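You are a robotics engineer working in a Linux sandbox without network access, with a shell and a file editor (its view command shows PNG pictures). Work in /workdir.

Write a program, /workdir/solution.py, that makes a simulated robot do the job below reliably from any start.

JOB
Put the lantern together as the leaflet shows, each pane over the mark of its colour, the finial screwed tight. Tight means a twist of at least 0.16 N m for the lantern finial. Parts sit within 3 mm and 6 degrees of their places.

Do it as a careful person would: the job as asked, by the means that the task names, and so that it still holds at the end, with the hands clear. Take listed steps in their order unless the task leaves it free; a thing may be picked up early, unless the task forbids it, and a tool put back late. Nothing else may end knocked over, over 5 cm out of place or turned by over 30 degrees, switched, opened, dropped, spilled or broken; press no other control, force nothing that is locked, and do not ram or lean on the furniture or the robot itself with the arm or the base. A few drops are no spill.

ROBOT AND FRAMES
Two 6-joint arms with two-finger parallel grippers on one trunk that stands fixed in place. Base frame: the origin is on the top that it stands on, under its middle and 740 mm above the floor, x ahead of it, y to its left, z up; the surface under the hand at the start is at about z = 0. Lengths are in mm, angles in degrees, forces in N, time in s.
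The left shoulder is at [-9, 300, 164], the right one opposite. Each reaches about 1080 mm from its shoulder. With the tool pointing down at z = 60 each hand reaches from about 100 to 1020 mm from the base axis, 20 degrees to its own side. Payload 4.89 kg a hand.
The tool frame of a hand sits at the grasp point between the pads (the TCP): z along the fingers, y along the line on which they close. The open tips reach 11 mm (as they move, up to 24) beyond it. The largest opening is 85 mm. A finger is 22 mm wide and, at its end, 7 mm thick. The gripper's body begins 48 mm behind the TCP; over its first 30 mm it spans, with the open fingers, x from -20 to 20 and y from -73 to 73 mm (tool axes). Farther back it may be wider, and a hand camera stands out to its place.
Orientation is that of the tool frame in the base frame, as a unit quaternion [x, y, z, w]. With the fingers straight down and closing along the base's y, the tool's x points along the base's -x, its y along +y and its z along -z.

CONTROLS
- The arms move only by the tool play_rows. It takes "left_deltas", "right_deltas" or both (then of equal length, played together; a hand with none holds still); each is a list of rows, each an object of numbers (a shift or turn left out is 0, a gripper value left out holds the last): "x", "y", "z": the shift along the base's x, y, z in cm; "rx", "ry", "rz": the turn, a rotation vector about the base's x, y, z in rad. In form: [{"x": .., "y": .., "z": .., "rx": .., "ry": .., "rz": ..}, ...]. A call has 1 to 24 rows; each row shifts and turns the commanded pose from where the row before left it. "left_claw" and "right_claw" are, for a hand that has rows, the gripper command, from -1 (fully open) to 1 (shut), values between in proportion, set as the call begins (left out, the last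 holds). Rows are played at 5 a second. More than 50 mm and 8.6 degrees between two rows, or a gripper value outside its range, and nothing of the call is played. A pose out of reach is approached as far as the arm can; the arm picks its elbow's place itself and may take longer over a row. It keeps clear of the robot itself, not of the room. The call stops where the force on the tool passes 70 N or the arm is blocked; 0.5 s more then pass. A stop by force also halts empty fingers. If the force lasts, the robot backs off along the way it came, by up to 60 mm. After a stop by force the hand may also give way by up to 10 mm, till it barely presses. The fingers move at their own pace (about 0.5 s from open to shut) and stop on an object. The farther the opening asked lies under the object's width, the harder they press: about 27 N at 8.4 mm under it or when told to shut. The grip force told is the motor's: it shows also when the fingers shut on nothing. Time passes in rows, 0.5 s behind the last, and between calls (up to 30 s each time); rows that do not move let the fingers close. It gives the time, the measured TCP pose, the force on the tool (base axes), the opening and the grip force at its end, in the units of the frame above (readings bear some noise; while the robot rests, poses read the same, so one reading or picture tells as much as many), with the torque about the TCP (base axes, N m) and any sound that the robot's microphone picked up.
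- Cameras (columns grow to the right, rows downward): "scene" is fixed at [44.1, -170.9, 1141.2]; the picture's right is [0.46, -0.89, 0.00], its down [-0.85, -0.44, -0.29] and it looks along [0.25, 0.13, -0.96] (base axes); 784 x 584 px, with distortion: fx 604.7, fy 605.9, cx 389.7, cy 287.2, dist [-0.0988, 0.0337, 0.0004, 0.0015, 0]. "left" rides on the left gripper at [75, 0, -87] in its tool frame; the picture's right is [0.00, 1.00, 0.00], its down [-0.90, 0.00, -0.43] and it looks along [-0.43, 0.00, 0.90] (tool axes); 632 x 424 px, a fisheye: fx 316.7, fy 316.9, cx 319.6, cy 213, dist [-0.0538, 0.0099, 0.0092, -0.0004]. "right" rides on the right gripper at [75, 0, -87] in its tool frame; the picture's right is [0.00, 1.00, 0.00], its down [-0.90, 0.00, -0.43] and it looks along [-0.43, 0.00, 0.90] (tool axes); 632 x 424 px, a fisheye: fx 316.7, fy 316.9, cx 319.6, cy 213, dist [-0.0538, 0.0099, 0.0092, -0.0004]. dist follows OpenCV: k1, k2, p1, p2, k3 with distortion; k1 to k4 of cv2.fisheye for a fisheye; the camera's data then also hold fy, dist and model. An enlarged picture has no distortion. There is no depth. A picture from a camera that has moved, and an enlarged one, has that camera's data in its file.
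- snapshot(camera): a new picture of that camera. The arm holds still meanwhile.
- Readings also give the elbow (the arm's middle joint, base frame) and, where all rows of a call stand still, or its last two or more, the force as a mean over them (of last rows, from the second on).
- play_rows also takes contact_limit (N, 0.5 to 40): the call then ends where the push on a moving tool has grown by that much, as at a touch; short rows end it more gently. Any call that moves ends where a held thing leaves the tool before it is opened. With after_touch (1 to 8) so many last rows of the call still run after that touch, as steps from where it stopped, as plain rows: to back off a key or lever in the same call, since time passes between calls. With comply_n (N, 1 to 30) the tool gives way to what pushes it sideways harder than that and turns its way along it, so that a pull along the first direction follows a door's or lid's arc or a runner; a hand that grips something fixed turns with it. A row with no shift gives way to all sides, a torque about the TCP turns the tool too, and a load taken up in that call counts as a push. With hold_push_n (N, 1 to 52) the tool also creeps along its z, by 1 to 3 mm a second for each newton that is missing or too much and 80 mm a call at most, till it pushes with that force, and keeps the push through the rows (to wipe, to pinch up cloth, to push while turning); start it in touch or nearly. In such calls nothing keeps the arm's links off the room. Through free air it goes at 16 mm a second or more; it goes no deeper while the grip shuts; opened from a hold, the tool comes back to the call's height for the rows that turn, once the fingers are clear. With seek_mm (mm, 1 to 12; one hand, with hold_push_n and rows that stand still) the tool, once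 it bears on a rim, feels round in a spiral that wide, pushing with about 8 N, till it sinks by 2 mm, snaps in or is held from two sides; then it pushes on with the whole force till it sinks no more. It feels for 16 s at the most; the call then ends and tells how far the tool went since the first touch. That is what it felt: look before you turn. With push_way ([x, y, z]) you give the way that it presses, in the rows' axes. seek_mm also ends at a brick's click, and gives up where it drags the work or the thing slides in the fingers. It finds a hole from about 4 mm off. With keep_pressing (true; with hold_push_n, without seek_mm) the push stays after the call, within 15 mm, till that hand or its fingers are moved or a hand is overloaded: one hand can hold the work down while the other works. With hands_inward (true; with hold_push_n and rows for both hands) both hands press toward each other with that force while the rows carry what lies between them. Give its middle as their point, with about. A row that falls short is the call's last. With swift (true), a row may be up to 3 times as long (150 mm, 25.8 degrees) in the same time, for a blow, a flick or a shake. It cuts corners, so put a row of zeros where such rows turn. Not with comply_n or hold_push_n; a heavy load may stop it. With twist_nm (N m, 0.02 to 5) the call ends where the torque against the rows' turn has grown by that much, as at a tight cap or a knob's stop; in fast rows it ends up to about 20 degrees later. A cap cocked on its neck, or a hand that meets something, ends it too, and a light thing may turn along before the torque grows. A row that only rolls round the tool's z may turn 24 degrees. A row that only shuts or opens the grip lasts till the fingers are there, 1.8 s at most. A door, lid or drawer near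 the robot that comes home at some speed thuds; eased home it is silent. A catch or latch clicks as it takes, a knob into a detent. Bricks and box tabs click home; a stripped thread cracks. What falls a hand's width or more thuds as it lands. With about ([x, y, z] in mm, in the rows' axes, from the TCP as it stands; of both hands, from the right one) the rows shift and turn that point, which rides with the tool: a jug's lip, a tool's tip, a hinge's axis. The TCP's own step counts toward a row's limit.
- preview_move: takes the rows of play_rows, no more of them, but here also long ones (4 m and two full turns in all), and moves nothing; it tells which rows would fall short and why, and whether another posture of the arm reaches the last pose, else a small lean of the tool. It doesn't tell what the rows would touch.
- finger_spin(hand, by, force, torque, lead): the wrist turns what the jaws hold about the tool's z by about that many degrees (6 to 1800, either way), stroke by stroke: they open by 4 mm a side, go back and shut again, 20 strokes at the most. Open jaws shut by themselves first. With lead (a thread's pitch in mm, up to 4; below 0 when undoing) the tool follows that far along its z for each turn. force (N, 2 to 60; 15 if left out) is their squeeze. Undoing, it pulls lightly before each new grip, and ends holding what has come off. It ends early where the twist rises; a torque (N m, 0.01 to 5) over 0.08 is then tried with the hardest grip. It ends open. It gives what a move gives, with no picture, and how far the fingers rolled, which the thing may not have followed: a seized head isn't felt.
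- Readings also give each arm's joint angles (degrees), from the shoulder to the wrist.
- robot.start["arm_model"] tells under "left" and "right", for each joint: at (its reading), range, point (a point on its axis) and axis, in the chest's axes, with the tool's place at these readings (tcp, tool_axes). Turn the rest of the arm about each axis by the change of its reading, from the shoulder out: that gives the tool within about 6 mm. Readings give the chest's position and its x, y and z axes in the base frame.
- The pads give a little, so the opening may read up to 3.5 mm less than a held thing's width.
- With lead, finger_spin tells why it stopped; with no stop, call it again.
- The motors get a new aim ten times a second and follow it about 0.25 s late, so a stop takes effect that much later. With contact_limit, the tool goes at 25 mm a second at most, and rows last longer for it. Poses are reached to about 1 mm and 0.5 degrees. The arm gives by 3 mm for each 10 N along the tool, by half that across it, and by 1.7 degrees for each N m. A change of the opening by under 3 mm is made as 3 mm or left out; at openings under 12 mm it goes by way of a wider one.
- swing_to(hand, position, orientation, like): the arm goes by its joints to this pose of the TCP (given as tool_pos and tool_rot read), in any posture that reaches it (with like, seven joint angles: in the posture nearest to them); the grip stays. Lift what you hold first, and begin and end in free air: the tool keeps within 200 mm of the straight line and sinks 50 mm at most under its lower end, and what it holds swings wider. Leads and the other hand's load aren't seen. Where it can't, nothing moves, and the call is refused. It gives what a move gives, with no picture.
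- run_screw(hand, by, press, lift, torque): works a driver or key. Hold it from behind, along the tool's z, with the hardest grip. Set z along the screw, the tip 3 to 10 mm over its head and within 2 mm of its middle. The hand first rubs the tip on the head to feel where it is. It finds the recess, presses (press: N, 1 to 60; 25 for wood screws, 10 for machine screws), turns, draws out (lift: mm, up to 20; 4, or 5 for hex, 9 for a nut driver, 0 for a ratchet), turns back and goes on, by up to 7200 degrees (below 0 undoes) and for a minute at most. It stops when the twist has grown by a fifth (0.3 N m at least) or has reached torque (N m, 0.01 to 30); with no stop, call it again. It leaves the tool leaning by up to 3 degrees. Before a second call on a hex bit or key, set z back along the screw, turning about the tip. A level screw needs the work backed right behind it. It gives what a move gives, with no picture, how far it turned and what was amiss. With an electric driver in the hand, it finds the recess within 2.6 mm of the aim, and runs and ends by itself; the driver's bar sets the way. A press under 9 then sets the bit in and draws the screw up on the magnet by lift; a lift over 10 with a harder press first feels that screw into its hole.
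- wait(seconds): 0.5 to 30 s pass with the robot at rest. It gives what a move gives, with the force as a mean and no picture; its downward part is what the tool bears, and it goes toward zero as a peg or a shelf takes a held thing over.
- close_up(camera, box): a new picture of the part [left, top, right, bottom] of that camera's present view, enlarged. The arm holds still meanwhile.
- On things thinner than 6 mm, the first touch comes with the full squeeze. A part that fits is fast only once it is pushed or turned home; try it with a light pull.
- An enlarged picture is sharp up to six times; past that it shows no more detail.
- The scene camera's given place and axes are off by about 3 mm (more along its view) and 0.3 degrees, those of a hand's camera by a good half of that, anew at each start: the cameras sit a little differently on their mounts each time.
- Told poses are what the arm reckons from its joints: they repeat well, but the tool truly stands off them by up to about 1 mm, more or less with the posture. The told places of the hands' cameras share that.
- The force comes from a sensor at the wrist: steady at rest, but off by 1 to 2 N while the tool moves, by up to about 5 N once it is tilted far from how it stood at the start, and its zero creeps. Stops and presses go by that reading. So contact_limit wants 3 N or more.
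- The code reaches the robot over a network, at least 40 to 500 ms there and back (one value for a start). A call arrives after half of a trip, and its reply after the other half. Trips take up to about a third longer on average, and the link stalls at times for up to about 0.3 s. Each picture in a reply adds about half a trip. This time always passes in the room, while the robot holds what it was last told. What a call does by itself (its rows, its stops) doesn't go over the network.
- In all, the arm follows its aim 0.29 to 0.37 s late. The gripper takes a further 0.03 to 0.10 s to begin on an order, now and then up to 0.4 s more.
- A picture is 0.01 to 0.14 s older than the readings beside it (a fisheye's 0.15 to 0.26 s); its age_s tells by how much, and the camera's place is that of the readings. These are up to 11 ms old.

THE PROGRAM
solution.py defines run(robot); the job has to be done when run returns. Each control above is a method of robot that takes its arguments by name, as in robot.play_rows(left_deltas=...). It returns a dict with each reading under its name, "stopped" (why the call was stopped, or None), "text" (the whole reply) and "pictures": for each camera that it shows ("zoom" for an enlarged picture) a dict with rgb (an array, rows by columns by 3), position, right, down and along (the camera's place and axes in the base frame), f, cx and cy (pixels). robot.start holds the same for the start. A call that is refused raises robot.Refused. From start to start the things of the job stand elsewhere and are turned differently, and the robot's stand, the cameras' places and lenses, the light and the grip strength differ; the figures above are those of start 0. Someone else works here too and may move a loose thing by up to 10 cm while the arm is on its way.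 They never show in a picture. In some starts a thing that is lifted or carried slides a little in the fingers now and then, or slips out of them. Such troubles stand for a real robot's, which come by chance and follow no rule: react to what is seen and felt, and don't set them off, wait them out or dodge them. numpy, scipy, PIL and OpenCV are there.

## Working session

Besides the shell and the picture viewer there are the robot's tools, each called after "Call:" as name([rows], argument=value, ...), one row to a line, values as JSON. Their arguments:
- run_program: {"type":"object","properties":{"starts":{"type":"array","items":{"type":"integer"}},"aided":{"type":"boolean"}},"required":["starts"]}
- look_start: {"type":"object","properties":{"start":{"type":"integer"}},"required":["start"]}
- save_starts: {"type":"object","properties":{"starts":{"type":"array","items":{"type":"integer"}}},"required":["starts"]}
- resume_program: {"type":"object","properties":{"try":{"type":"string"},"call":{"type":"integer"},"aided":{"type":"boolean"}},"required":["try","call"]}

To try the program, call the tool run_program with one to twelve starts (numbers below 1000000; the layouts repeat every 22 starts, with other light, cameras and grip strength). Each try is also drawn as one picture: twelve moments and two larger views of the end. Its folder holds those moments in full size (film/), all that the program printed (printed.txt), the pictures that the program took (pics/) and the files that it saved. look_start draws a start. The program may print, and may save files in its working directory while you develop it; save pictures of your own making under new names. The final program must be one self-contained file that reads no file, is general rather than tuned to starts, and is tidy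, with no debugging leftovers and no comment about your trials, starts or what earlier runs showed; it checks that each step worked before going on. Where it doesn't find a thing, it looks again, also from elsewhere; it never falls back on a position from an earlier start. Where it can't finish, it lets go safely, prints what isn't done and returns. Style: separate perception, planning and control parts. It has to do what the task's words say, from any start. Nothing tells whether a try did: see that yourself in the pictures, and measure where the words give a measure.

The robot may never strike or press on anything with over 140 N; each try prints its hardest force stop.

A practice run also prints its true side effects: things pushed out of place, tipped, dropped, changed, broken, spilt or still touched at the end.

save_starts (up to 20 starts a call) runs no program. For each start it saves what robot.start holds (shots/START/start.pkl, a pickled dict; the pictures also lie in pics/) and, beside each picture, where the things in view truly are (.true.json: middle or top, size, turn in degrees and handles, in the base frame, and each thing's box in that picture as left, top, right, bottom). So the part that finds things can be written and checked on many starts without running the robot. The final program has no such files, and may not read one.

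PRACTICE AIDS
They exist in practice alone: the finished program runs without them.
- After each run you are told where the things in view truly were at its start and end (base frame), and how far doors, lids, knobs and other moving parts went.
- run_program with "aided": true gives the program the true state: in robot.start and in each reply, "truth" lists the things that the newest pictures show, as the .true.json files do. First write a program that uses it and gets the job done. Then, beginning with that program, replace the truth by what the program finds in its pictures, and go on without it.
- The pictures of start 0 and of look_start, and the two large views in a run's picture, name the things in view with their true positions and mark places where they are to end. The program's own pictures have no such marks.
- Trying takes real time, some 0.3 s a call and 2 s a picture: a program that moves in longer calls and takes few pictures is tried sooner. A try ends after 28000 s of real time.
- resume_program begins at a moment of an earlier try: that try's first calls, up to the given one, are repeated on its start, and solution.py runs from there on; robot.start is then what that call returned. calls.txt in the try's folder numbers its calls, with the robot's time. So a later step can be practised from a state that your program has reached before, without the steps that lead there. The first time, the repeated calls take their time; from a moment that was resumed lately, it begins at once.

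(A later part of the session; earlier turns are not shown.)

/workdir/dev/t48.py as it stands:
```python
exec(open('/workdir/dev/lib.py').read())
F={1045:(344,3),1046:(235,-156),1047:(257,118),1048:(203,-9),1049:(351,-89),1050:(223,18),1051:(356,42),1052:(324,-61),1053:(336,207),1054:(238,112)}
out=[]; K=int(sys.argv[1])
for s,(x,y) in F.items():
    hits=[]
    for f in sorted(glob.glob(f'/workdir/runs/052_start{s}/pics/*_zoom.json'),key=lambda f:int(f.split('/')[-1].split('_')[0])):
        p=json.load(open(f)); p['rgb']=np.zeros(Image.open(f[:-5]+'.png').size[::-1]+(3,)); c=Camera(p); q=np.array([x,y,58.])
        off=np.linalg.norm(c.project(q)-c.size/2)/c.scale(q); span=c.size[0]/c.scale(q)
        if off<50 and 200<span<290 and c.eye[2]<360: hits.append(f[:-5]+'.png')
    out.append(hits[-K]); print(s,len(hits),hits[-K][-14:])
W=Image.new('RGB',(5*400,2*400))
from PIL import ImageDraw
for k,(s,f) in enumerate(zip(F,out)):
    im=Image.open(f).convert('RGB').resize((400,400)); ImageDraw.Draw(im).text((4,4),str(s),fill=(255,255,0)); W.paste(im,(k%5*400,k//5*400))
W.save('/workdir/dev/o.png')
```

```bash
cd /workdir && cat src/i_job.py
```

```text
# ============================================================================ the job: looking about

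TALL_THINGS = [LEAFLET, ROOF, FRAME, RACK, RACK]
SMALL_THINGS = [DOME, CANDLE, FINIAL, CUP]
# Out and up, and how far the wrist is pitched, swung and rolled; none of them turns the shoulder.
OUTLOOKS = [(340, 450, 10, 0, 0), (400, 450, -25, 0, 0), (400, 450, 0, 0, 100), (400, 450, 0, 0, -100),
            (280, 560, -10, 25, 0), (280, 560, -10, -25, 0), (520, 400, -45, 0, 0)]
SPOTS = np.array([(x, y, 0) for y in (-280, -560, 0, 280, 560) for x in (200, 450)], float)


class Scout:
    """Takes the cameras to where they can see, and keeps the room up to date."""

    def __init__(self, eyes, mover, room):
        self.eyes, self.mover, self.room = eyes, mover, room

    def _outlooks(self):
        """Moves both hands from one high outlook to the next, and gives what they see."""
        for out, height, pitch, swing, roll in OUTLOOKS:
            moved = []
            for side, arm in self.room.arms.items():
                pan = self.mover.hands.joints(side)[0]
                if self.mover.try_to_go(side, arm.posture(pan, out, height) + (0, 0, 0, pitch, swing, roll or pan)):
                    moved.append(side)
            yield [self.eyes.wide(side) for side in moved]

    def _looks(self, point, side=None, away=190):
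        """Moves a hand, later the other one, from one viewpoint of a point to the next, and names it."""
        side = side or side_of(point)
        for hand in (side, other(side)):
            for posture in self.mover.planner().viewpoints(hand, point, away):
                if self.mover.try_to_go(hand, posture):
                    yield hand

    def _sweep(self, near=None):
        """Moves the hands all over the table, from a point outward, and gives what they see."""
        for spot in SPOTS if near is None else sorted([near, *SPOTS], key=lambda spot: np.linalg.norm(spot - near)):
            for side in itertools.islice(self._looks(spot, away=330), 2):
                yield [self.eyes.wide(side)]

    def _gather(self, kinds, round_of_views):
        """Looks until a thing of each of the kinds has been noted; tells which are still missing."""
        missing = list(kinds)
        for views in round_of_views:
            for kind in list(missing):
                if fit := self.eyes.discover(views, kind, kind.resting(*kind.rests[0])):
                    missing.remove(kind)
                    self.room.things.append(thing := Thing(kind, fit.pose))
                    if kind is RACK:
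                        self.room.things += map(Thing, PANES.values(), fit.pose @ RACK_SLOTS, [thing] * 4)
            if not missing:
                break
        return missing

    def survey(self):
        """Finds the things on the table, and how the cameras sit."""
        for side in SIDES:
            self.mover.rise(side)
        if missing := self._gather(TALL_THINGS, self._outlooks()):
            raise Stuck(f"the {missing[0].name} is not to be seen")
        self.room.outline_table()
        self.calibrate()
        for thing in self.room.all_of(RACK) + self.room.all_of(ROOF):
            self.inspect(thing, 2 if thing.kind is RACK else 1)
        self._gather(SMALL_THINGS, self._sweep())

    def calibrate(self):
        """Calibrates each camera that is not yet, and can get over the lantern."""
        mark = next((roof for roof in self.room.all_of(ROOF) if roof.fitted), self.room.all_of(FRAME)[0])
        for side in [side for side in SIDES if side not in self.eyes.corrections]:
            fits = []
            for posture in self.mover.planner().viewpoints(side, mark.middle(), 150):
                if self.mover.try_to_go(side, posture, opening=FULL_OPENING) and (fit := self._sight(side, mark)):
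                    fits = [earlier for earlier in fits if distance(earlier.pose, fit.pose) < 12] + [fit]
                if len(fits) == 3:
                    screen = self.eyes.screen([mark]) + mark.kind.core.at(fit.pose)
                    self.eyes.corrections[side], pose = calibration(fits, screen)
                    self.room.relocate(mark, pose)
                    break

    def _sight(self, side, thing):
        """Notes where a thing is, if the hand sees it from where it stands, in its place or moved."""
        fit = self.eyes.measure(side, thing)
        if not fit.good and fit.share > 0.25 and not thing.fitted:
            fit = self.eyes.discover([self.eyes.wide(side)], thing.kind, thing.pose, self.room.group(thing))
        if not (fit and fit.good):
            return None
        fit.pose = thing.kind.nearest_alike(fit.pose, thing.pose)
        self.room.relocate(thing, fit.pose)
        if thing.kind is RACK:
            self.eyes.read_rack(fit.view, thing)
        return fit

    def inspect(self, thing, times=1):
        """Measures a thing from close above, from that many sides."""
        sights = (self._sight(side, thing) for side in itertools.islice(self._looks(thing.middle()), times + 3))
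        return any(itertools.islice(filter(None, sights), times - 1, times))

    def locate(self, side, thing):
        """Measures a thing from where the hand is or, failing that, from elsewhere."""
        looks = itertools.chain([side], self._looks(thing.middle(), side))
        if any(self._sight(hand, thing) for hand in itertools.islice(looks, 6)):
            return
        if thing.kind in STEPS and not thing.fitted:
            self.room.lose(thing)
            raise Setback("it is not where it was")
        for without in () if thing.fitted else ([], self.room.group(thing)):
            for views in self._sweep(thing.middle()):
                if fit := self.eyes.discover(views, thing.kind, thing.pose, without):
                    self.room.relocate(thing, thing.kind.nearest_alike(fit.pose, thing.pose))
                    raise Setback(f"the {thing.kind.name} is not where it was")
        raise Stuck(f"the {thing.kind.name} is not to be found")

    def find(self, kind, count):
        """Seeks parts of a kind, in the racks and wherever one may have fallen, until that many are known."""
        def missing():
            return len(self.room.all_of(kind)) < count

        near, racks = self.room.lost_at, self.room.all_of(RACK) if kind in PANES.values() else []
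        for rack in sorted(racks, key=lambda rack: near is not None and np.linalg.norm(rack.middle() - near)):
            if missing():
                self.inspect(rack, 3)
        sweep = self._sweep(near)
        while missing() and (views := next(sweep, None)):
            if fit := self.eyes.glimpse(views, kind):
                looks = itertools.islice(self._looks(fit.middle), 3)
                views = [self.eyes.close(side, fit.middle, max(kind.size) + 50) for side in looks]
                if fit := self.eyes.study(views, kind, fit.middle):
                    self.room.recover(Thing(kind, fit.pose))

    def confirm(self, thing):
        """Makes sure that a part is seen to sit where it was put."""
        side = min(SIDES, key=lambda side: distance(self.mover.hands.pose(side), thing.pose))
        for hand in itertools.islice(itertools.chain([side], self._looks(thing.middle(), side)), 7):
            fit = self.eyes.confirm(hand, thing)
            *aside, up = fit.middle - thing.middle()
            if fit.good and np.hypot(*aside) < 3 and abs(up) < 3 + 2 * thing.kind.blur and lean(fit.pose) < 5:
                return
        self.room.lose(thing)
        raise Setback("it is not seen in its place")


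# ============================================================================ the job: fitting the parts

ATTEMPTS = 30    # moves and setbacks for one part
FINIAL_TORQUE = 0.24
SOCKET_PLAY = 6.0    # of the shut fingers in the frame's socket
BESIDE_SLOT = 8.0    # from the middle of a slot, where a pane meets the top of the rack
MOST_SLIDE = 23.0    # of a part between the pads
FEELING_PATTERN = [HERE] + [turn("z", bearing) @ shift(out) @ turn("z", -bearing)
                            for out, first in ((1.8, 0), (3.1, 30))
                            for bearing in first + np.array([0, 180, 120, 300, 240, 60])]


class Fitter:
    """Takes the parts and puts them in their places."""

    def __init__(self, scout, mover, room):
        self.scout, self.mover, self.room = scout, mover, room
        self.hands, self.eyes = mover.hands, scout.eyes

    def make_room(self):
        """Drags the frame by its socket, as little as it takes, if it stands where a shoulder has to pass."""
        frame = self.room.all_of(FRAME)[0]
        for _ in range(4):
            if not (plan := self.mover.planner().frame_drag()):
                return
            hold, drag = plan
            goal = drag @ frame.pose
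            with contextlib.suppress(Setback), self.mover.trying(hold):
                with self._fingering(frame, hold) as tool:
                    if not self.mover.feel(hold.side, tool):
                        self.mover.slide(hold.side, shift(*SOCKET_PLAY * unit(drag[:3, 3])) @ drag @ tool, 1.5)
                        self.room.relocate(frame, drag @ frame.pose)
                        self.mover.slide(hold.side, drag @ tool, 1.5)
                        self.mover.slide(hold.side, hold.lift @ drag @ tool)
                self.scout.locate(hold.side, frame)
                if distance(frame.pose, goal) < SOCKET_PLAY:
                    return

    def _bring_out(self, thing):
        """Brings a part on the table into the open; tells whether there was a way to try it."""
        planner = self.mover.planner()
        if thing.kind is DOME and (plan := planner.part_drag(thing, pinched=True)):
            self._lift_out(thing, *plan)
        elif plan := planner.part_drag(thing):
            self._draw_out(thing, *plan)
        return plan is not None

    def _draw_out(self, thing, hold, drag):
        """Presses lightly on a part and drags it over the table."""
        with self._fingering(thing, hold) as tool:
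            self.room.lose(thing)
            if self.mover.feel(hold.side, shift(z=-20) @ tool):
                self.mover.wipe(hold.side, drag @ self.hands.pose(hold.side))
                self.room.lost_at += drag[:3, 3]
                self.mover.slide(hold.side, hold.lift @ drag @ tool)

    def _lift_out(self, thing, hold, drag):
        """Takes a round part, which would roll from under a finger, as it lies and sets it down further on."""
        side = hold.side
        with self._fingering(thing, hold, hold.opening) as tool:
            self.room.lose(thing)
            self.mover.feel(side, tool)
            if (width := self.hands.grip(side, 0)) > EMPTY_OPENING:
                self.mover.slide(side, hold.lift @ tool)
                self.mover.slide(side, hold.lift @ drag @ tool)
                self.room.lost_at += drag[:3, 3]
                self.mover.feel(side, shift(z=-4) @ drag @ tool)
                self.hands.grip(side, max(width, *thing.kind.size) + NARROW_LEEWAY)
                self.mover.slide(side, hold.lift @ drag @ tool)

    @contextlib.contextmanager
    def _fingering(self, thing, hold, opening=0):
        """Begins and ends over a thing, with the fingers that wide in between; gives the tool's pose at the thing."""
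        pose = self._approach(thing, hold, FULL_OPENING)
        self.hands.grip(hold.side, opening)
        with self.mover.reaching(hold.side, hold.lift @ pose @ hold.grip):
            yield pose @ hold.grip
        self.hands.grip(hold.side, FULL_OPENING)

    def _approach(self, thing, hold, opening):
        """Brings a hand over a thing and measures it; gives its pose."""
        kind = thing.kind
        self.mover.go(hold, opening)
        self.scout.locate(hold.side, thing.carrier or thing)
        pose = kind.nearest_alike(thing.pose, hold.pose)
        if thing not in self.room.all_of(kind) or distance(pose, hold.pose) > 7 or angle_between(pose, hold.pose) > 10:
            raise Setback(f"the {kind.name} is not where it was")
        self._return_to(hold)
        return pose

    def _return_to(self, hold):
        now, above = self.hands.pose(hold.side), hold.lift @ hold.pose @ hold.grip
        if distance(now, above) > 5 or angle_between(now, above) > 5:
            self.mover.go(hold)

    def fit(self, kind):
        """Moves parts of a kind until one more of them is seen to sit in the lantern."""
        earlier = self.room.fitted()
        self.room.failures.clear()
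        for _ in range(ATTEMPTS):
            try:
                if self.room.fitted() == earlier:
                    self._move(kind)
                for thing in self.room.fitted() - earlier:
                    self.scout.confirm(thing)
                    return
            except Setback as setback:
                print(f"{kind.name}: {setback}")
        raise Stuck(f"the {kind.name} could not be fitted")

    def _move(self, kind):
        """Brings a part one move nearer to its seat; sets down one that is in the way or may be held askew."""
        if self.room.load is None:
            thing, hold = self._choose(kind)
            with self.mover.trying(hold):
                self._take(thing, hold)
        planner, load = self.mover.planner(), self.room.load
        if load.thing.kind is kind and not load.askew:
            hold = planner.next_hold(onward=load.doubts == 0) or planner.next_hold(onward=load.doubts > 0)
        else:
            hold = planner.next_hold(onward=False, in_racks=False)
        if hold is None:
            raise Stuck(f"there is no place for the {load.thing.kind.name}")
        with self.mover.trying(hold):
            self._place(hold)

    def put_away(self):
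        """Sets down what is still held."""
        for _ in range(3):
            with contextlib.suppress(Setback):
                load = self.room.load
                if load and (hold := self.mover.planner().next_hold(onward=False, in_racks=not load.askew)):
                    with self.mover.trying(hold):
                        self._place(hold)

    def _free(self, kind):
        """Looks again at the parts of a kind that cannot be taken, and brings those on the table into the open."""
        self.mover.withdraw()
        self.room.failures.clear()
        for thing in self.room.loose(kind):
            self.scout.inspect(thing.carrier or thing)
            if not thing.carrier and self._bring_out(thing):
                raise Setback("it could not be taken where it was")

    def _choose(self, kind):
        """A part of a kind or, failing that, a pane that may keep an arm from it; and the hold to take it with."""
        self.scout.calibrate()
        self.scout.find(kind, STEPS.count(kind))
        if move := self.mover.planner().first_move(self.room.loose(kind)):
            return move
        for seek_another in (False, True, False, True):    # what was seen may only look like one
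            self.scout.find(kind, len(self.room.all_of(kind)) + seek_another)
            self._free(kind)
            planner, things = self.mover.planner(), self.room.loose(kind)
            if move := planner.first_move(things) or planner.clearing_move(things):
                return move
        raise Stuck(f"no {kind.name} is to be found where it can be taken")

    def _take(self, thing, hold):
        side, width = hold.side, span(thing.kind, hold.grip)
        pose = self._approach(thing, hold, hold.opening)
        with self.mover.reaching(side, hold.lift @ pose @ hold.grip):
            self.mover.feel(side, pose @ hold.grip)
            if distance(self.hands.pose(side), pose @ hold.grip) > 3:
                raise Setback("the fingers did not get down to it")
            if not max(EMPTY_OPENING, width - 5) < self.hands.grip(side, 0) < width + 4:
                self.hands.grip(side, hold.opening)
                raise Setback("the fingers did not close on it")
            error = untwist(inverse(pose @ hold.grip) @ self.hands.pose(side))
            self.room.take(side, thing, hold.grip @ twist(error * (1, 0, 1, 0, 1, 0)))

    def _grip_as_seen(self):
        """The grip on the held part; a pane that is held by its faces is seen edge-on, which tells too little."""
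        load = self.room.load
        fit = load.width > 10 and not load.slack and self.eyes.in_hand()
        return inverse(fit.pose) @ self.hands.pose(load.side) if fit and fit.good else load.grip

    def _grip_as_felt(self, side, rest, grip):
        """The grip on a held pane, which may have slid by more than a slot is deep, from a touch beside the slot."""
        beside = shift(z=SLOT_DEPTH) @ rest @ shift(y=BESIDE_SLOT) @ grip
        self.mover.feel(side, shift(z=MOST_SLIDE) @ beside)
        seated = shift(z=self.mover.sink(side, beside, 0.0)) @ rest @ grip
        self.room.correct_grip(inverse(rest) @ seated)
        self.mover.hop(side, seated)
        return self.room.load.grip

    def _place(self, hold):
        load = self.room.load
        side, thing, pose = load.side, load.thing, hold.pose
        handling = HANDLING[thing.kind]
        self.mover.go(hold)
        if base := self.room.all_of(handling.base)[0] if hold.place.final else hold.place.carrier:
            on_base = inverse(base.pose) @ pose
            self.scout.locate(side, base)
            pose = base.pose @ on_base
            if distance(pose, hold.pose) > 5 or angle_between(pose, hold.pose) > 5:
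                raise Setback(f"the {base.kind.name} is not where it was")
            self._return_to(hold)
        screwed = hold.place.final and thing.kind is FINIAL
        rest, grip = shift(z=THREAD_LENGTH * screwed) @ pose, self._grip_as_seen()
        guide = handling.guide if hold.place.final else SLOT_DEPTH if base else 0.0
        with self.mover.reaching(side, hold.lift @ pose @ grip):
            self.mover.feel(side, shift(z=guide + MOST_SLIDE) @ rest @ grip)
            if load.slack:
                self.mover.sink(side, shift(z=-load.slack) @ rest @ grip, guide)
            elif base and base.kind is RACK:
                self._seat(side, rest, self._grip_as_felt(side, rest, grip), guide)
            else:
                self._seat(side, rest, grip, guide)
            if screwed:
                self._screw()
            self.hands.grip(side, load.width + NARROW_LEEWAY)
            self.room.let_go(pose, hold.place.carrier)
        if not hold.place.final:
            self.room.failures[side].append(hold.postures[0])
            if base:
                self.scout.inspect(base, 2)
            elif load.doubts or thing.kind is DOME and lean(pose) > 5:
                self.room.lose(thing)    # it may have toppled

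    def _seat(self, side, rest, grip, guide):
        """Lowers the held part into its guide, feeling about for it where the part lands on the rim."""
        inside_guide = min(guide - 2.2, MOST_SLIDE) if guide else MOST_SLIDE
        for count, offset in enumerate(FEELING_PATTERN):
            if count:
                self.mover.hop(side, offset @ rest @ grip)
            if self.mover.sink(side, offset @ rest @ grip, guide) < inside_guide:
                return
            if count % 6 == 0:
                grip = self._grip_as_seen()
                if (self.hands.pose(side) @ inverse(grip))[2, 3] - rest[2, 3] < inside_guide:
                    return
        self.room.load.doubts += 1
        raise Setback("it does not go home")

    def _screw(self):
        side = self.room.load.side
        for _ in range(5):
            if self.hands.spin(side, 900, FINIAL_TORQUE):
                return
        raise Stuck("the finial does not get tight")


def run(robot):
    hands, room = Hands(robot), Room(robot.start)
    mover = Mover(hands, room)
    scout = Scout(Eyes(robot, hands, room), mover, room)
    fitter = Fitter(scout, mover, room)
    to_do = list(STEPS)
    try:
        scout.survey()
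        fitter.make_room()
        while to_do:
            fitter.fit(to_do[0])
            del to_do[0]
    except Exception as trouble:
        print(f"Stopped: {trouble!r}. Not fitted: {', '.join(kind.name for kind in to_do)}.")
    for tidy_up in (fitter.put_away, mover.withdraw):
            tidy_up()
```

Call:
run_program(starts=[1077,1078,1079,1080,1081,1082,1083,1084,1085,1086,1087,1088])

```text
start 1077: the program ran to its end; ended at 1229 s after 383 calls; force stops 0; side effects: none; picture: runs/058_start1077/film.png
truly, at the start (base frame, mm): lantern frame middle [270.0, -104.0, 58.0], turned -145.0 degrees; lantern pane middle [299.0, -299.0, 58.0], turned -3.0 degrees; lantern pane middle [319.0, 131.0, 58.0], turned -8.0 degrees; lantern roof middle [230.0, 420.0, 61.0], turned -166.0 degrees; lantern pane middle [313.0, 83.0, 58.0], turned -8.0 degrees; lantern pane middle [302.0, -251.0, 58.0], turned -3.0 degrees; lantern candle middle [385.0, -318.0, 36.0], turned 23.0 degrees; lantern pane middle [325.0, 178.0, 58.0], turned -8.0 degrees; lantern pane middle [297.0, -347.0, 58.0], turned -3.0 degrees; lantern pane middle [332.0, 226.0, 58.0], turned -8.0 degrees; candle cup middle [205.0, -316.0, 15.0], turned 27.0 degrees; lantern dome middle [323.0, -615.0, 17.0], turned -71.0 degrees; lantern pane middle [294.0, -395.0, 58.0], turned -3.0 degrees; lantern finial middle [280.0, -471.0, 13.0], turned -6.0 degrees; pane holder middle [322.0, 155.0, 14.0], turned -98.0 degrees
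truly, at the end (base frame, mm): lantern frame middle [270.0, -104.0, 58.0], turned -145.0 degrees; lantern pane middle [305.0, -155.0, 70.0], turned 35.0 degrees; lantern pane middle [281.0, -43.0, 70.0], turned -10.0 degrees; lantern roof middle [270.0, -104.0, 168.0], turned 126.0 degrees; lantern pane middle [234.0, -54.0, 70.0], turned 35.0 degrees; lantern pane middle [330.0, -114.0, 70.0], turned 80.0 degrees; lantern candle middle [271.0, -105.0, 65.0], turned 88.0 degrees; lantern pane middle [321.0, -68.0, 70.0], turned -55.0 degrees; lantern pane middle [259.0, -165.0, 70.0], turned -10.0 degrees; lantern pane middle [208.0, -93.0, 70.0], turned 80.0 degrees; candle cup middle [270.0, -104.0, 39.0], turned 33.0 degrees; lantern dome middle [269.0, -105.0, 199.0], turned 25.0 degrees; lantern pane middle [219.0, -139.0, 70.0], turned -55.0 degrees; lantern finial middle [270.0, -104.0, 235.0], turned 140.0 degrees; leaflet middle [559.0, -208.0, 133.0], turned -83.0 degrees; pane holder middle [298.0, -323.0, 14.0], turned -93.0 degrees
blue pane: it slipped out of the fingers

start 1078: the program ran to its end; ended at 1486 s after 469 calls; force stops 0; side effects: none; picture: runs/058_start1078/film.png
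truly, at the start (base frame, mm): lantern frame middle [326.0, -89.0, 58.0], turned 148.0 degrees; lantern pane middle [238.0, -290.0, 58.0], turned 12.0 degrees; lantern pane middle [359.0, 127.0, 58.0], turned 11.0 degrees; lantern roof middle [186.0, 239.0, 61.0], turned -156.0 degrees; lantern pane middle [369.0, 80.0, 58.0], turned 11.0 degrees; lantern pane middle [228.0, -243.0, 58.0], turned 12.0 degrees; lantern candle middle [245.0, -566.0, 36.0], turned 7.0 degrees; lantern pane middle [350.0, 174.0, 58.0], turned 11.0 degrees; lantern pane middle [248.0, -337.0, 58.0], turned 12.0 degrees; lantern pane middle [341.0, 221.0, 58.0], turned 11.0 degrees; candle cup middle [373.0, -283.0, 15.0], turned -28.0 degrees; lantern dome middle [472.0, -248.0, 17.0], turned -145.0 degrees; lantern pane middle [258.0, -384.0, 58.0], turned 12.0 degrees; lantern finial middle [391.0, -431.0, 13.0], turned -137.0 degrees; leaflet middle [626.0, -106.0, 133.0], turned -89.0 degrees; pane holder middle [355.0, 150.0, 14.0], turned -79.0 degrees
truly, at the end (base frame, mm): lantern frame middle [326.0, -89.0, 58.0], turned 148.0 degrees; lantern pane middle [293.0, -141.0, 70.0], turned 148.0 degrees; lantern pane middle [386.0, -76.0, 70.0], turned -77.0 degrees; lantern roof middle [327.0, -89.0, 168.0], turned -167.0 degrees; lantern pane middle [360.0, -37.0, 70.0], turned -32.0 degrees; lantern pane middle [340.0, -150.0, 70.0], turned 13.0 degrees; lantern pane middle [273.0, -57.0, 70.0], turned -122.0 degrees; lantern pane middle [266.0, -103.0, 70.0], turned 103.0 degrees; lantern pane middle [313.0, -29.0, 70.0], turned 13.0 degrees; lantern dome middle [327.0, -89.0, 199.0], turned -132.0 degrees; lantern pane middle [379.0, -122.0, 70.0], turned 58.0 degrees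; lantern finial middle [327.0, -89.0, 235.0], turned -128.0 degrees; pane holder middle [243.0, -313.0, 14.0], turned -78.0 degrees
cup: it slipped out of the fingers
cup: the fingers did not close on it
cup: the cup is not where it was
green pane: it slipped out of the fingers
finial: it slipped out of the fingers

start 1079: the program ran to its end; ended at 1457 s after 412 calls; force stops 0; side effects: none; picture: runs/058_start1079/film.png
truly, at the start (base frame, mm): lantern frame middle [188.0, -96.0, 58.0], turned 95.0 degrees; lantern pane middle [202.0, -342.0, 58.0], turned -8.0 degrees; lantern pane middle [189.0, 106.0, 58.0], turned 3.0 degrees; lantern roof middle [272.0, 370.0, 61.0], turned 97.0 degrees; lantern pane middle [191.0, 58.0, 58.0], turned 3.0 degrees; lantern pane middle [208.0, -295.0, 58.0], turned -8.0 degrees; lantern candle middle [309.0, -133.0, 36.0], turned -14.0 degrees; lantern pane middle [186.0, 154.0, 58.0], turned 3.0 degrees; lantern pane middle [196.0, -390.0, 58.0], turned -8.0 degrees; lantern pane middle [184.0, 202.0, 58.0], turned 3.0 degrees; candle cup middle [328.0, -290.0, 15.0], turned -146.0 degrees; lantern pane middle [189.0, -437.0, 58.0], turned -8.0 degrees; lantern finial middle [326.0, -610.0, 13.0], turned 41.0 degrees; leaflet middle [549.0, -13.0, 133.0], turned -102.0 degrees; pane holder middle [188.0, 130.0, 14.0], turned -87.0 degrees
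truly, at the end (base frame, mm): lantern frame middle [187.0, -94.0, 58.0], turned 94.0 degrees; lantern pane middle [125.0, -97.0, 70.0], turned 95.0 degrees; lantern pane middle [141.0, -52.0, 70.0], turned 49.0 degrees; lantern roof middle [187.0, -94.0, 168.0], turned 49.0 degrees; lantern pane middle [249.0, -90.0, 70.0], turned -87.0 degrees; lantern pane middle [146.0, -141.0, 70.0], turned -41.0 degrees; lantern candle middle [188.0, -94.0, 65.0], turned -41.0 degrees; lantern pane middle [184.0, -32.0, 70.0], turned 4.0 degrees; lantern pane middle [234.0, -135.0, 70.0], turned 49.0 degrees; lantern pane middle [229.0, -47.0, 70.0], turned -41.0 degrees; candle cup middle [187.0, -94.0, 39.0], turned -171.0 degrees; lantern dome middle [188.0, -94.0, 199.0], turned -167.0 degrees; lantern pane middle [191.0, -155.0, 70.0], turned 4.0 degrees; lantern finial middle [187.0, -94.0, 235.0], turned 49.0 degrees

start 1080: the program ran to its end; ended at 1130 s after 369 calls; force stops 0; side effects: none; picture: runs/058_start1080/film.png
truly, at the start (base frame, mm): lantern frame middle [286.0, -203.0, 58.0], turned -144.0 degrees; lantern pane middle [270.0, -415.0, 58.0], turned -2.0 degrees; lantern pane middle [351.0, -3.0, 58.0], turned 14.0 degrees; lantern roof middle [186.0, 151.0, 61.0], turned 0.0 degrees; lantern pane middle [363.0, -50.0, 58.0], turned 14.0 degrees; lantern pane middle [272.0, -367.0, 58.0], turned -2.0 degrees; lantern candle middle [196.0, -604.0, 36.0], turned 70.0 degrees; lantern pane middle [339.0, 43.0, 58.0], turned 14.0 degrees; lantern pane middle [268.0, -463.0, 58.0], turned -2.0 degrees; lantern pane middle [327.0, 90.0, 58.0], turned 14.0 degrees; candle cup middle [364.0, -516.0, 15.0], turned 56.0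 degrees; lantern dome middle [387.0, -745.0, 17.0], turned -25.0 degrees; lantern pane middle [266.0, -511.0, 58.0], turned -2.0 degrees; lantern finial middle [371.0, -599.0, 13.0], turned -151.0 degrees; leaflet middle [531.0, -102.0, 133.0], turned -86.0 degrees; pane holder middle [345.0, 20.0, 14.0], turned -76.0 degrees
truly, at the end (base frame, mm): lantern frame middle [286.0, -203.0, 58.0], turned -144.0 degrees; lantern pane middle [323.0, -253.0, 70.0], turned 36.0 degrees; lantern roof middle [286.0, -203.0, 168.0], turned -53.0 degrees; lantern pane middle [250.0, -153.0, 70.0], turned 36.0 degrees; lantern pane middle [225.0, -194.0, 70.0], turned -99.0 degrees; lantern pane middle [277.0, -264.0, 70.0], turned -9.0 degrees; lantern pane middle [348.0, -213.0, 70.0], turned 81.0 degrees; candle cup middle [286.0, -202.0, 39.0], turned 171.0 degrees; lantern dome middle [286.0, -203.0, 199.0], turned 13.0 degrees; lantern pane middle [237.0, -239.0, 70.0], turned -54.0 degrees; lantern finial middle [286.0, -203.0, 235.0], turned 73.0 degrees; pane holder middle [269.0, -439.0, 14.0], turned -92.0 degrees; leaflet middle [531.0, -102.0, 133.0], turned -86.0 degrees

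start 1081: the program ran to its end; ended at 1232 s after 369 calls; force stops 0; side effects: none; picture: runs/058_start1081/film.png
truly, at the start (base frame, mm): lantern frame middle [404.0, 7.0, 58.0], turned 4.0 degrees; lantern pane middle [138.0, -178.0, 58.0], turned 23.0 degrees; lantern pane middle [247.0, 109.0, 58.0], turned 8.0 degrees; lantern roof middle [359.0, 456.0, 61.0], turned -108.0 degrees; lantern pane middle [253.0, 62.0, 58.0], turned 8.0 degrees; lantern pane middle [120.0, -133.0, 58.0], turned 23.0 degrees; lantern candle middle [369.0, -303.0, 36.0], turned 153.0 degrees; lantern pane middle [240.0, 157.0, 58.0], turned 8.0 degrees; lantern pane middle [157.0, -222.0, 58.0], turned 23.0 degrees; lantern pane middle [233.0, 204.0, 58.0], turned 8.0 degrees; candle cup middle [362.0, -426.0, 15.0], turned -70.0 degrees; lantern dome middle [323.0, -125.0, 17.0], turned -3.0 degrees; lantern pane middle [175.0, -266.0, 58.0], turned 23.0 degrees; lantern finial middle [496.0, -372.0, 13.0], turned -56.0 degrees; leaflet middle [648.0, -34.0, 133.0], turned -91.0 degrees
truly, at the end (base frame, mm): lantern frame middle [405.0, 7.0, 58.0], turned 4.0 degrees; lantern pane middle [410.0, -55.0, 70.0], turned 4.0 degrees; lantern pane middle [446.0, 54.0, 70.0], turned -41.0 degrees; lantern roof middle [405.0, 6.0, 168.0], turned -129.0 degrees; lantern pane middle [400.0, 69.0, 70.0], turned 4.0 degrees; lantern pane middle [452.0, -34.0, 70.0], turned 49.0 degrees; lantern candle middle [406.0, 6.0, 65.0], turned 172.0 degrees; lantern pane middle [343.0, 2.0, 70.0], turned -86.0 degrees; lantern pane middle [364.0, -40.0, 70.0], turned 139.0 degrees; lantern pane middle [358.0, 47.0, 70.0], turned 49.0 degrees; candle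 cup middle [405.0, 6.0, 39.0], turned 5.0 degrees; lantern dome middle [405.0, 6.0, 199.0], turned 30.0 degrees; lantern pane middle [467.0, 12.0, 70.0], turned 94.0 degrees; lantern finial middle [405.0, 6.0, 235.0], turned 33.0 degrees

start 1082: the program ran to its end; ended at 2010 s after 571 calls; force stops 0; side effects: none; picture: runs/058_start1082/film.png
truly, at the start (base frame, mm): lantern frame middle [304.0, -140.0, 58.0], turned 58.0 degrees; lantern pane middle [324.0, -355.0, 58.0], turned 28.0 degrees; lantern pane middle [288.0, 61.0, 58.0], turned -7.0 degrees; lantern roof middle [355.0, 335.0, 61.0], turned 87.0 degrees; lantern pane middle [282.0, 13.0, 58.0], turned -7.0 degrees; lantern pane middle [302.0, -313.0, 58.0], turned 28.0 degrees; lantern candle middle [196.0, -361.0, 36.0], turned 25.0 degrees; lantern pane middle [294.0, 108.0, 58.0], turned -7.0 degrees; lantern pane middle [347.0, -397.0, 58.0], turned 28.0 degrees; lantern pane middle [300.0, 156.0, 58.0], turned -7.0 degrees; candle cup middle [187.0, -581.0, 15.0], turned 129.0 degrees; lantern dome middle [472.0, -647.0, 17.0], turned 51.0 degrees; lantern pane middle [369.0, -440.0, 58.0], turned 28.0 degrees; lantern finial middle [258.0, -634.0, 13.0], turned -7.0 degrees; leaflet middle [585.0, -106.0, 133.0], turned -93.0 degrees; pane holder middle [291.0, 85.0, 14.0], turned -97.0 degrees
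truly, at the end (base frame, mm): lantern frame middle [304.0, -139.0, 58.0], turned 58.0 degrees; lantern pane middle [291.0, -78.0, 70.0], turned 13.0 degrees; lantern roof middle [304.0, -139.0, 168.0], turned 58.0 degrees; lantern pane middle [356.0, -172.0, 70.0], turned 58.0 degrees; lantern pane middle [271.0, -191.0, 70.0], turned -32.0 degrees; lantern pane middle [318.0, -199.0, 70.0], turned -167.0 degrees; lantern dome middle [304.0, -139.0, 199.0], turned 124.0 degrees; lantern finial middle [304.0, -139.0, 235.0], turned 180.0 degrees; pane holder middle [335.0, -376.0, 14.0], turned -62.0 degrees
green pane: it slipped out of the fingers
blue pane: it slipped out of the fingers
finial: it slipped out of the fingers

start 1083: the program ran to its end; ended at 1345 s after 388 calls; force stops 0; side effects: none; picture: runs/058_start1083/film.png
truly, at the start (base frame, mm): lantern frame middle [287.0, 85.0, 58.0], turned -95.0 degrees; lantern pane middle [340.0, -95.0, 58.0], turned -11.0 degrees; lantern pane middle [205.0, 276.0, 58.0], turned -10.0 degrees; lantern roof middle [363.0, 527.0, 61.0], turned -8.0 degrees; lantern pane middle [196.0, 229.0, 58.0], turned -10.0 degrees; lantern pane middle [349.0, -47.0, 58.0], turned -11.0 degrees; lantern candle middle [198.0, -367.0, 36.0], turned 54.0 degrees; lantern pane middle [213.0, 323.0, 58.0], turned -10.0 degrees; lantern pane middle [331.0, -142.0, 58.0], turned -11.0 degrees; lantern pane middle [222.0, 370.0, 58.0], turned -10.0 degrees; candle cup middle [519.0, -87.0, 15.0], turned -39.0 degrees; lantern dome middle [300.0, -390.0, 17.0], turned -73.0 degrees; lantern pane middle [323.0, -189.0, 58.0], turned -11.0 degrees; lantern finial middle [115.0, -183.0, 13.0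], turned 64.0 degrees; leaflet middle [607.0, 186.0, 133.0], turned -82.0 degrees; pane holder middle [336.0, -118.0, 14.0], turned -101.0 degrees
truly, at the end (base frame, mm): lantern frame middle [287.0, 86.0, 58.0], turned -95.0 degrees; lantern pane middle [350.0, 81.0, 70.0], turned -95.0 degrees; lantern pane middle [247.0, 135.0, 70.0], turned -140.0 degrees; lantern roof middle [287.0, 86.0, 168.0], turned -95.0 degrees; lantern pane middle [226.0, 92.0, 70.0], turned -95.0 degrees; lantern pane middle [240.0, 47.0, 70.0], turned -50.0 degrees; lantern pane middle [293.0, 149.0, 70.0], turned -5.0 degrees; lantern pane middle [328.0, 40.0, 70.0], turned 40.0 degrees; lantern pane middle [335.0, 127.0, 70.0], turned -50.0 degrees; candle cup middle [288.0, 87.0, 39.0], turned -14.0 degrees; lantern dome middle [286.0, 86.0, 199.0], turned -62.0 degrees; lantern pane middle [283.0, 25.0, 70.0], turned -5.0 degrees; lantern finial middle [287.0, 86.0, 235.0], turned 100.0 degrees; leaflet middle [607.0, 186.0, 133.0], turned -82.0 degrees

start 1084: the program ran to its end; ended at 1384 s after 408 calls; force stops 0; side effects: none; picture: runs/058_start1084/film.png
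truly, at the start (base frame, mm): lantern frame middle [313.0, 198.0, 58.0], turned 6.0 degrees; lantern pane middle [249.0, 21.0, 58.0], turned 36.0 degrees; lantern pane middle [388.0, 386.0, 58.0], turned 9.0 degrees; lantern roof middle [305.0, 673.0, 61.0], turned 93.0 degrees; lantern pane middle [396.0, 339.0, 58.0], turned 9.0 degrees; lantern pane middle [221.0, 60.0, 58.0], turned 36.0 degrees; lantern candle middle [166.0, -269.0, 36.0], turned 171.0 degrees; lantern pane middle [381.0, 434.0, 58.0], turned 9.0 degrees; lantern pane middle [277.0, -18.0, 58.0], turned 36.0 degrees; lantern pane middle [374.0, 481.0, 58.0], turned 9.0 degrees; candle cup middle [414.0, -194.0, 15.0], turned 87.0 degrees; lantern dome middle [334.0, -322.0, 17.0], turned 4.0 degrees; lantern pane middle [305.0, -57.0, 58.0], turned 36.0 degrees; lantern finial middle [493.0, -6.0, 13.0], turned -3.0 degrees; pane holder middle [385.0, 410.0, 14.0], turned -81.0 degrees; leaflet middle [607.0, 317.0, 133.0], turned -108.0 degrees
truly, at the end (base frame, mm): lantern frame middle [313.0, 198.0, 58.0], turned 6.0 degrees; lantern pane middle [320.0, 136.0, 70.0], turned 6.0 degrees; lantern pane middle [352.0, 247.0, 70.0], turned -38.0 degrees; lantern roof middle [313.0, 198.0, 168.0], turned 8.0 degrees; lantern pane middle [307.0, 260.0, 70.0], turned 7.0 degrees; lantern pane middle [362.0, 160.0, 70.0], turned 51.0 degrees; lantern pane middle [275.0, 150.0, 70.0], turned -39.0 degrees; lantern pane middle [265.0, 238.0, 70.0], turned 51.0 degrees; lantern dome middle [313.0, 198.0, 199.0], turned 28.0 degrees; lantern finial middle [313.0, 198.0, 235.0], turned 146.0 degrees; leaflet middle [607.0, 317.0, 133.0], turned -108.0 degrees; pane holder middle [385.0, 410.0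, 14.0], turned -81.0 degrees
blue pane: it slipped out of the fingers
finial: it slipped out of the fingers

start 1085: the program ran to its end; ended at 1526 s after 479 calls; force stops 0; side effects: none; picture: runs/058_start1085/film.png
truly, at the start (base frame, mm): lantern frame middle [243.0, 174.0, 58.0], turned -86.0 degrees; lantern pane middle [280.0, 3.0, 58.0], turned -3.0 degrees; lantern pane middle [187.0, 360.0, 58.0], turned -16.0 degrees; lantern roof middle [193.0, 654.0, 61.0], turned 84.0 degrees; lantern pane middle [174.0, 313.0, 58.0], turned -16.0 degrees; lantern pane middle [282.0, 51.0, 58.0], turned -3.0 degrees; lantern candle middle [324.0, -238.0, 36.0], turned 141.0 degrees; lantern pane middle [200.0, 406.0, 58.0], turned -16.0 degrees; lantern pane middle [278.0, -45.0, 58.0], turned -3.0 degrees; lantern pane middle [213.0, 452.0, 58.0], turned -16.0 degrees; candle cup middle [489.0, -9.0, 15.0], turned -163.0 degrees; lantern dome middle [416.0, -206.0, 17.0], turned 170.0 degrees; lantern pane middle [275.0, -93.0, 58.0], turned -3.0 degrees; lantern finial middle [85.0, -2.0, 13.0], turned -136.0 degrees; pane holder middle [194.0, 383.0, 14.0], turned -106.0 degrees; leaflet middle [530.0, 323.0, 133.0], turned -93.0 degrees
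truly, at the end (base frame, mm): lantern frame middle [242.0, 173.0, 58.0], turned -85.0 degrees; lantern pane middle [304.0, 178.0, 70.0], turned -85.0 degrees; lantern pane middle [195.0, 214.0, 70.0], turned -130.0 degrees; lantern roof middle [242.0, 173.0, 168.0], turned 4.0 degrees; lantern pane middle [181.0, 169.0, 70.0], turned -85.0 degrees; lantern pane middle [202.0, 125.0, 70.0], turned -40.0 degrees; lantern candle middle [242.0, 173.0, 65.0], turned 147.0 degrees; lantern pane middle [238.0, 235.0, 70.0], turned -175.0 degrees; lantern pane middle [290.0, 134.0, 70.0], turned 50.0 degrees; lantern pane middle [283.0, 220.0, 70.0], turned -40.0 degrees; candle cup middle [243.0, 173.0, 39.0], turned -168.0 degrees; lantern dome middle [242.0, 173.0, 199.0], turned 177.0 degrees; lantern pane middle [248.0, 111.0, 70.0], turned 5.0 degrees; lantern finial middle [242.0, 173.0, 235.0], turned -168.0 degrees; leaflet middle [530.0, 323.0, 133.0], turned -93.0 degrees
green pane: it slipped out of the fingers

start 1086: the program ran to its end; ended at 1251 s after 380 calls; force stops 0; side effects: none; picture: runs/058_start1086/film.png
truly, at the start (base frame, mm): lantern frame middle [280.0, -78.0, 58.0], turned 82.0 degrees; lantern pane middle [275.0, -251.0, 58.0], turned 0.0 degrees; lantern pane middle [267.0, 178.0, 58.0], turned -15.0 degrees; lantern roof middle [423.0, 419.0, 61.0], turned -126.0 degrees; lantern pane middle [254.0, 132.0, 58.0], turned -15.0 degrees; lantern pane middle [275.0, -203.0, 58.0], turned 0.0 degrees; lantern candle middle [384.0, -209.0, 36.0], turned 134.0 degrees; lantern pane middle [279.0, 224.0, 58.0], turned -15.0 degrees; lantern pane middle [275.0, -299.0, 58.0], turned 0.0 degrees; lantern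 pane middle [291.0, 271.0, 58.0], turned -15.0 degrees; lantern dome middle [479.0, -443.0, 17.0], turned -113.0 degrees; lantern pane middle [275.0, -347.0, 58.0], turned 0.0 degrees; lantern finial middle [309.0, -515.0, 13.0], turned 100.0 degrees; leaflet middle [610.0, 26.0, 133.0], turned -99.0 degrees; pane holder middle [275.0, -275.0, 14.0], turned -90.0 degrees
truly, at the end (base frame, mm): lantern frame middle [280.0, -78.0, 58.0], turned 83.0 degrees; lantern pane middle [341.0, -85.0, 70.0], turned 83.0 degrees; lantern pane middle [242.0, -30.0, 70.0], turned 38.0 degrees; lantern roof middle [280.0, -78.0, 168.0], turned 129.0 degrees; lantern pane middle [218.0, -70.0, 70.0], turned -97.0 degrees; lantern pane middle [329.0, -41.0, 70.0], turned -52.0 degrees; lantern candle middle [280.0, -78.0, 65.0], turned 157.0 degrees; lantern pane middle [288.0, -16.0, 70.0], turned -7.0 degrees; lantern pane middle [319.0, -127.0, 70.0], turned 38.0 degrees; lantern pane middle [230.0, -115.0, 70.0], turned -52.0 degrees; candle cup middle [280.0, -78.0, 39.0], turned 46.0 degrees; lantern dome middle [280.0, -78.0, 199.0], turned -55.0 degrees; lantern pane middle [273.0, -139.0, 70.0], turned 173.0 degrees; lantern finial middle [280.0, -78.0, 235.0], turned 24.0 degrees; pane holder middle [275.0, -275.0, 14.0], turned -90.0 degrees

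start 1087: the program ran to its end; ended at 1246 s after 389 calls; force stops 0; side effects: none; picture: runs/058_start1087/film.png
truly, at the start (base frame, mm): lantern frame middle [343.0, -117.0, 58.0], turned -8.0 degrees; lantern pane middle [280.0, -299.0, 58.0], turned -4.0 degrees; lantern pane middle [332.0, 78.0, 58.0], turned 12.0 degrees; lantern roof middle [350.0, 364.0, 61.0], turned -94.0 degrees; lantern pane middle [342.0, 31.0, 58.0], turned 12.0 degrees; lantern pane middle [283.0, -251.0, 58.0], turned -4.0 degrees; lantern candle middle [455.0, -266.0, 36.0], turned 150.0 degrees; lantern pane middle [322.0, 125.0, 58.0], turned 12.0 degrees; lantern pane middle [277.0, -347.0, 58.0], turned -4.0 degrees; lantern pane middle [312.0, 172.0, 58.0], turned 12.0 degrees; candle cup middle [368.0, -331.0, 15.0], turned -6.0 degrees; lantern dome middle [183.0, -211.0, 17.0], turned -103.0 degrees; lantern pane middle [274.0, -395.0, 58.0], turned -4.0 degrees; lantern finial middle [300.0, -448.0, 13.0], turned 88.0 degrees; leaflet middle [639.0, -108.0, 133.0], turned -97.0 degrees; pane holder middle [327.0, 101.0, 14.0], turned -78.0 degrees
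truly, at the end (base frame, mm): lantern frame middle [344.0, -117.0, 58.0], turned -8.0 degrees; lantern pane middle [335.0, -180.0, 70.0], turned -8.0 degrees; lantern pane middle [394.0, -80.0, 70.0], turned -53.0 degrees; lantern roof middle [344.0, -118.0, 168.0], turned -142.0 degrees; lantern pane middle [352.0, -56.0, 70.0], turned -8.0 degrees; lantern pane middle [381.0, -166.0, 70.0], turned 37.0 degrees; lantern candle middle [344.0, -117.0, 65.0], turned 161.0 degrees; lantern pane middle [405.0, -126.0, 70.0], turned 82.0 degrees; lantern pane middle [295.0, -155.0, 70.0], turned -53.0 degrees; lantern pane middle [307.0, -68.0, 70.0], turned 37.0 degrees; candle cup middle [344.0, -117.0, 39.0], turned 28.0 degrees; lantern dome middle [343.0, -117.0, 199.0], turned -73.0 degrees; lantern pane middle [283.0, -110.0, 70.0], turned 82.0 degrees; lantern finial middle [344.0, -118.0, 235.0], turned 21.0 degrees; pane holder middle [279.0, -323.0, 14.0], turned -94.0 degrees
finial: it slipped out of the fingers

start 1088: the program ran to its end; ended at 1239 s after 391 calls; force stops 0; side effects: none; picture: runs/058_start1088/film.png
truly, at the start (base frame, mm): lantern frame middle [218.0, 208.0, 58.0], turned 55.0 degrees; lantern pane middle [224.0, -7.0, 58.0], turned -6.0 degrees; lantern pane middle [275.0, 401.0, 58.0], turned 0.0 degrees; lantern roof middle [200.0, 649.0, 61.0], turned 7.0 degrees; lantern pane middle [275.0, 353.0, 58.0], turned 0.0 degrees; lantern pane middle [229.0, 40.0, 58.0], turned -6.0 degrees; lantern candle middle [510.0, -313.0, 36.0], turned 9.0 degrees; lantern pane middle [275.0, 449.0, 58.0], turned 0.0 degrees; lantern pane middle [219.0, -55.0, 58.0], turned -6.0 degrees; lantern pane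 middle [275.0, 497.0, 58.0], turned 0.0 degrees; candle cup middle [499.0, -39.0, 15.0], turned 178.0 degrees; lantern dome middle [417.0, -226.0, 17.0], turned -39.0 degrees; lantern pane middle [215.0, -103.0, 58.0], turned -6.0 degrees; lantern finial middle [412.0, 8.0, 13.0], turned -43.0 degrees; pane holder middle [275.0, 425.0, 14.0], turned -90.0 degrees; leaflet middle [578.0, 296.0, 133.0], turned -104.0 degrees
truly, at the end (base frame, mm): lantern frame middle [228.0, 169.0, 58.0], turned 57.0 degrees; lantern pane middle [281.0, 136.0, 70.0], turned 57.0 degrees; lantern pane middle [215.0, 231.0, 70.0], turned -168.0 degrees; lantern roof middle [228.0, 169.0, 168.0], turned -79.0 degrees; lantern pane middle [176.0, 204.0, 70.0], turned 57.0 degrees; lantern pane middle [262.0, 221.0, 70.0], turned -33.0 degrees; lantern pane middle [241.0, 108.0, 70.0], turned 12.0 degrees; lantern dome middle [228.0, 170.0, 199.0], turned 17.0 degrees; lantern pane middle [194.0, 118.0, 70.0], turned -33.0 degrees; lantern finial middle [228.0, 169.0, 235.0], turned 72.0 degrees; leaflet middle [578.0, 296.0, 133.0], turned -104.0 degrees; pane holder middle [275.0, 425.0, 14.0], turned -90.0 degrees
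finial: the finial is not where it was
```

```bash
cd /workdir && cmp solution.py final_057.py && cmp solution.py runs/058_start1088/solution.py && echo same && sed -e 's/^F=.*/F={1077:(270,-104),1078:(326,-89),1079:(187,-94),1080:(286,-203),1081:(405,7),1082:(304,-139),1083:(287,86),1084:(313,198),1085:(242,173),1086:(280,-78),1087:(344,-117),1088:(228,169)}/' -e 's/052_start/058_start/' -e 's/5\*400,2\*400/4*400,3*400/' -e 's/k%5\*400,k\/\/5\*400/k%4*400,k\/\/4*400/' dev/t48.py > dev/t52.py && python dev/t52.py 3 && cp dev/o.png dev/o3.png && python dev/t52.py 2 && cp dev/o.png dev/o2.png
```

```text
same
1077 18 s/330_zoom.png
1078 18 s/374_zoom.png
1079 17 s/325_zoom.png
1080 18 s/318_zoom.png
1081 18 s/319_zoom.png
1082 18 s/491_zoom.png
1083 18 s/337_zoom.png
1084 18 s/320_zoom.png
1085 15 s/392_zoom.png
1086 18 s/329_zoom.png
1087 18 s/318_zoom.png
1088 17 s/337_zoom.png
1077 18 s/354_zoom.png
1078 18 s/400_zoom.png
1079 17 s/376_zoom.png
1080 18 s/345_zoom.png
1081 18 s/343_zoom.png
1082 18 s/514_zoom.png
1083 18 s/364_zoom.png
1084 18 s/342_zoom.png
1085 15 s/439_zoom.png
1086 18 s/354_zoom.png
1087 18 s/343_zoom.png
1088 17 s/362_zoom.png
```

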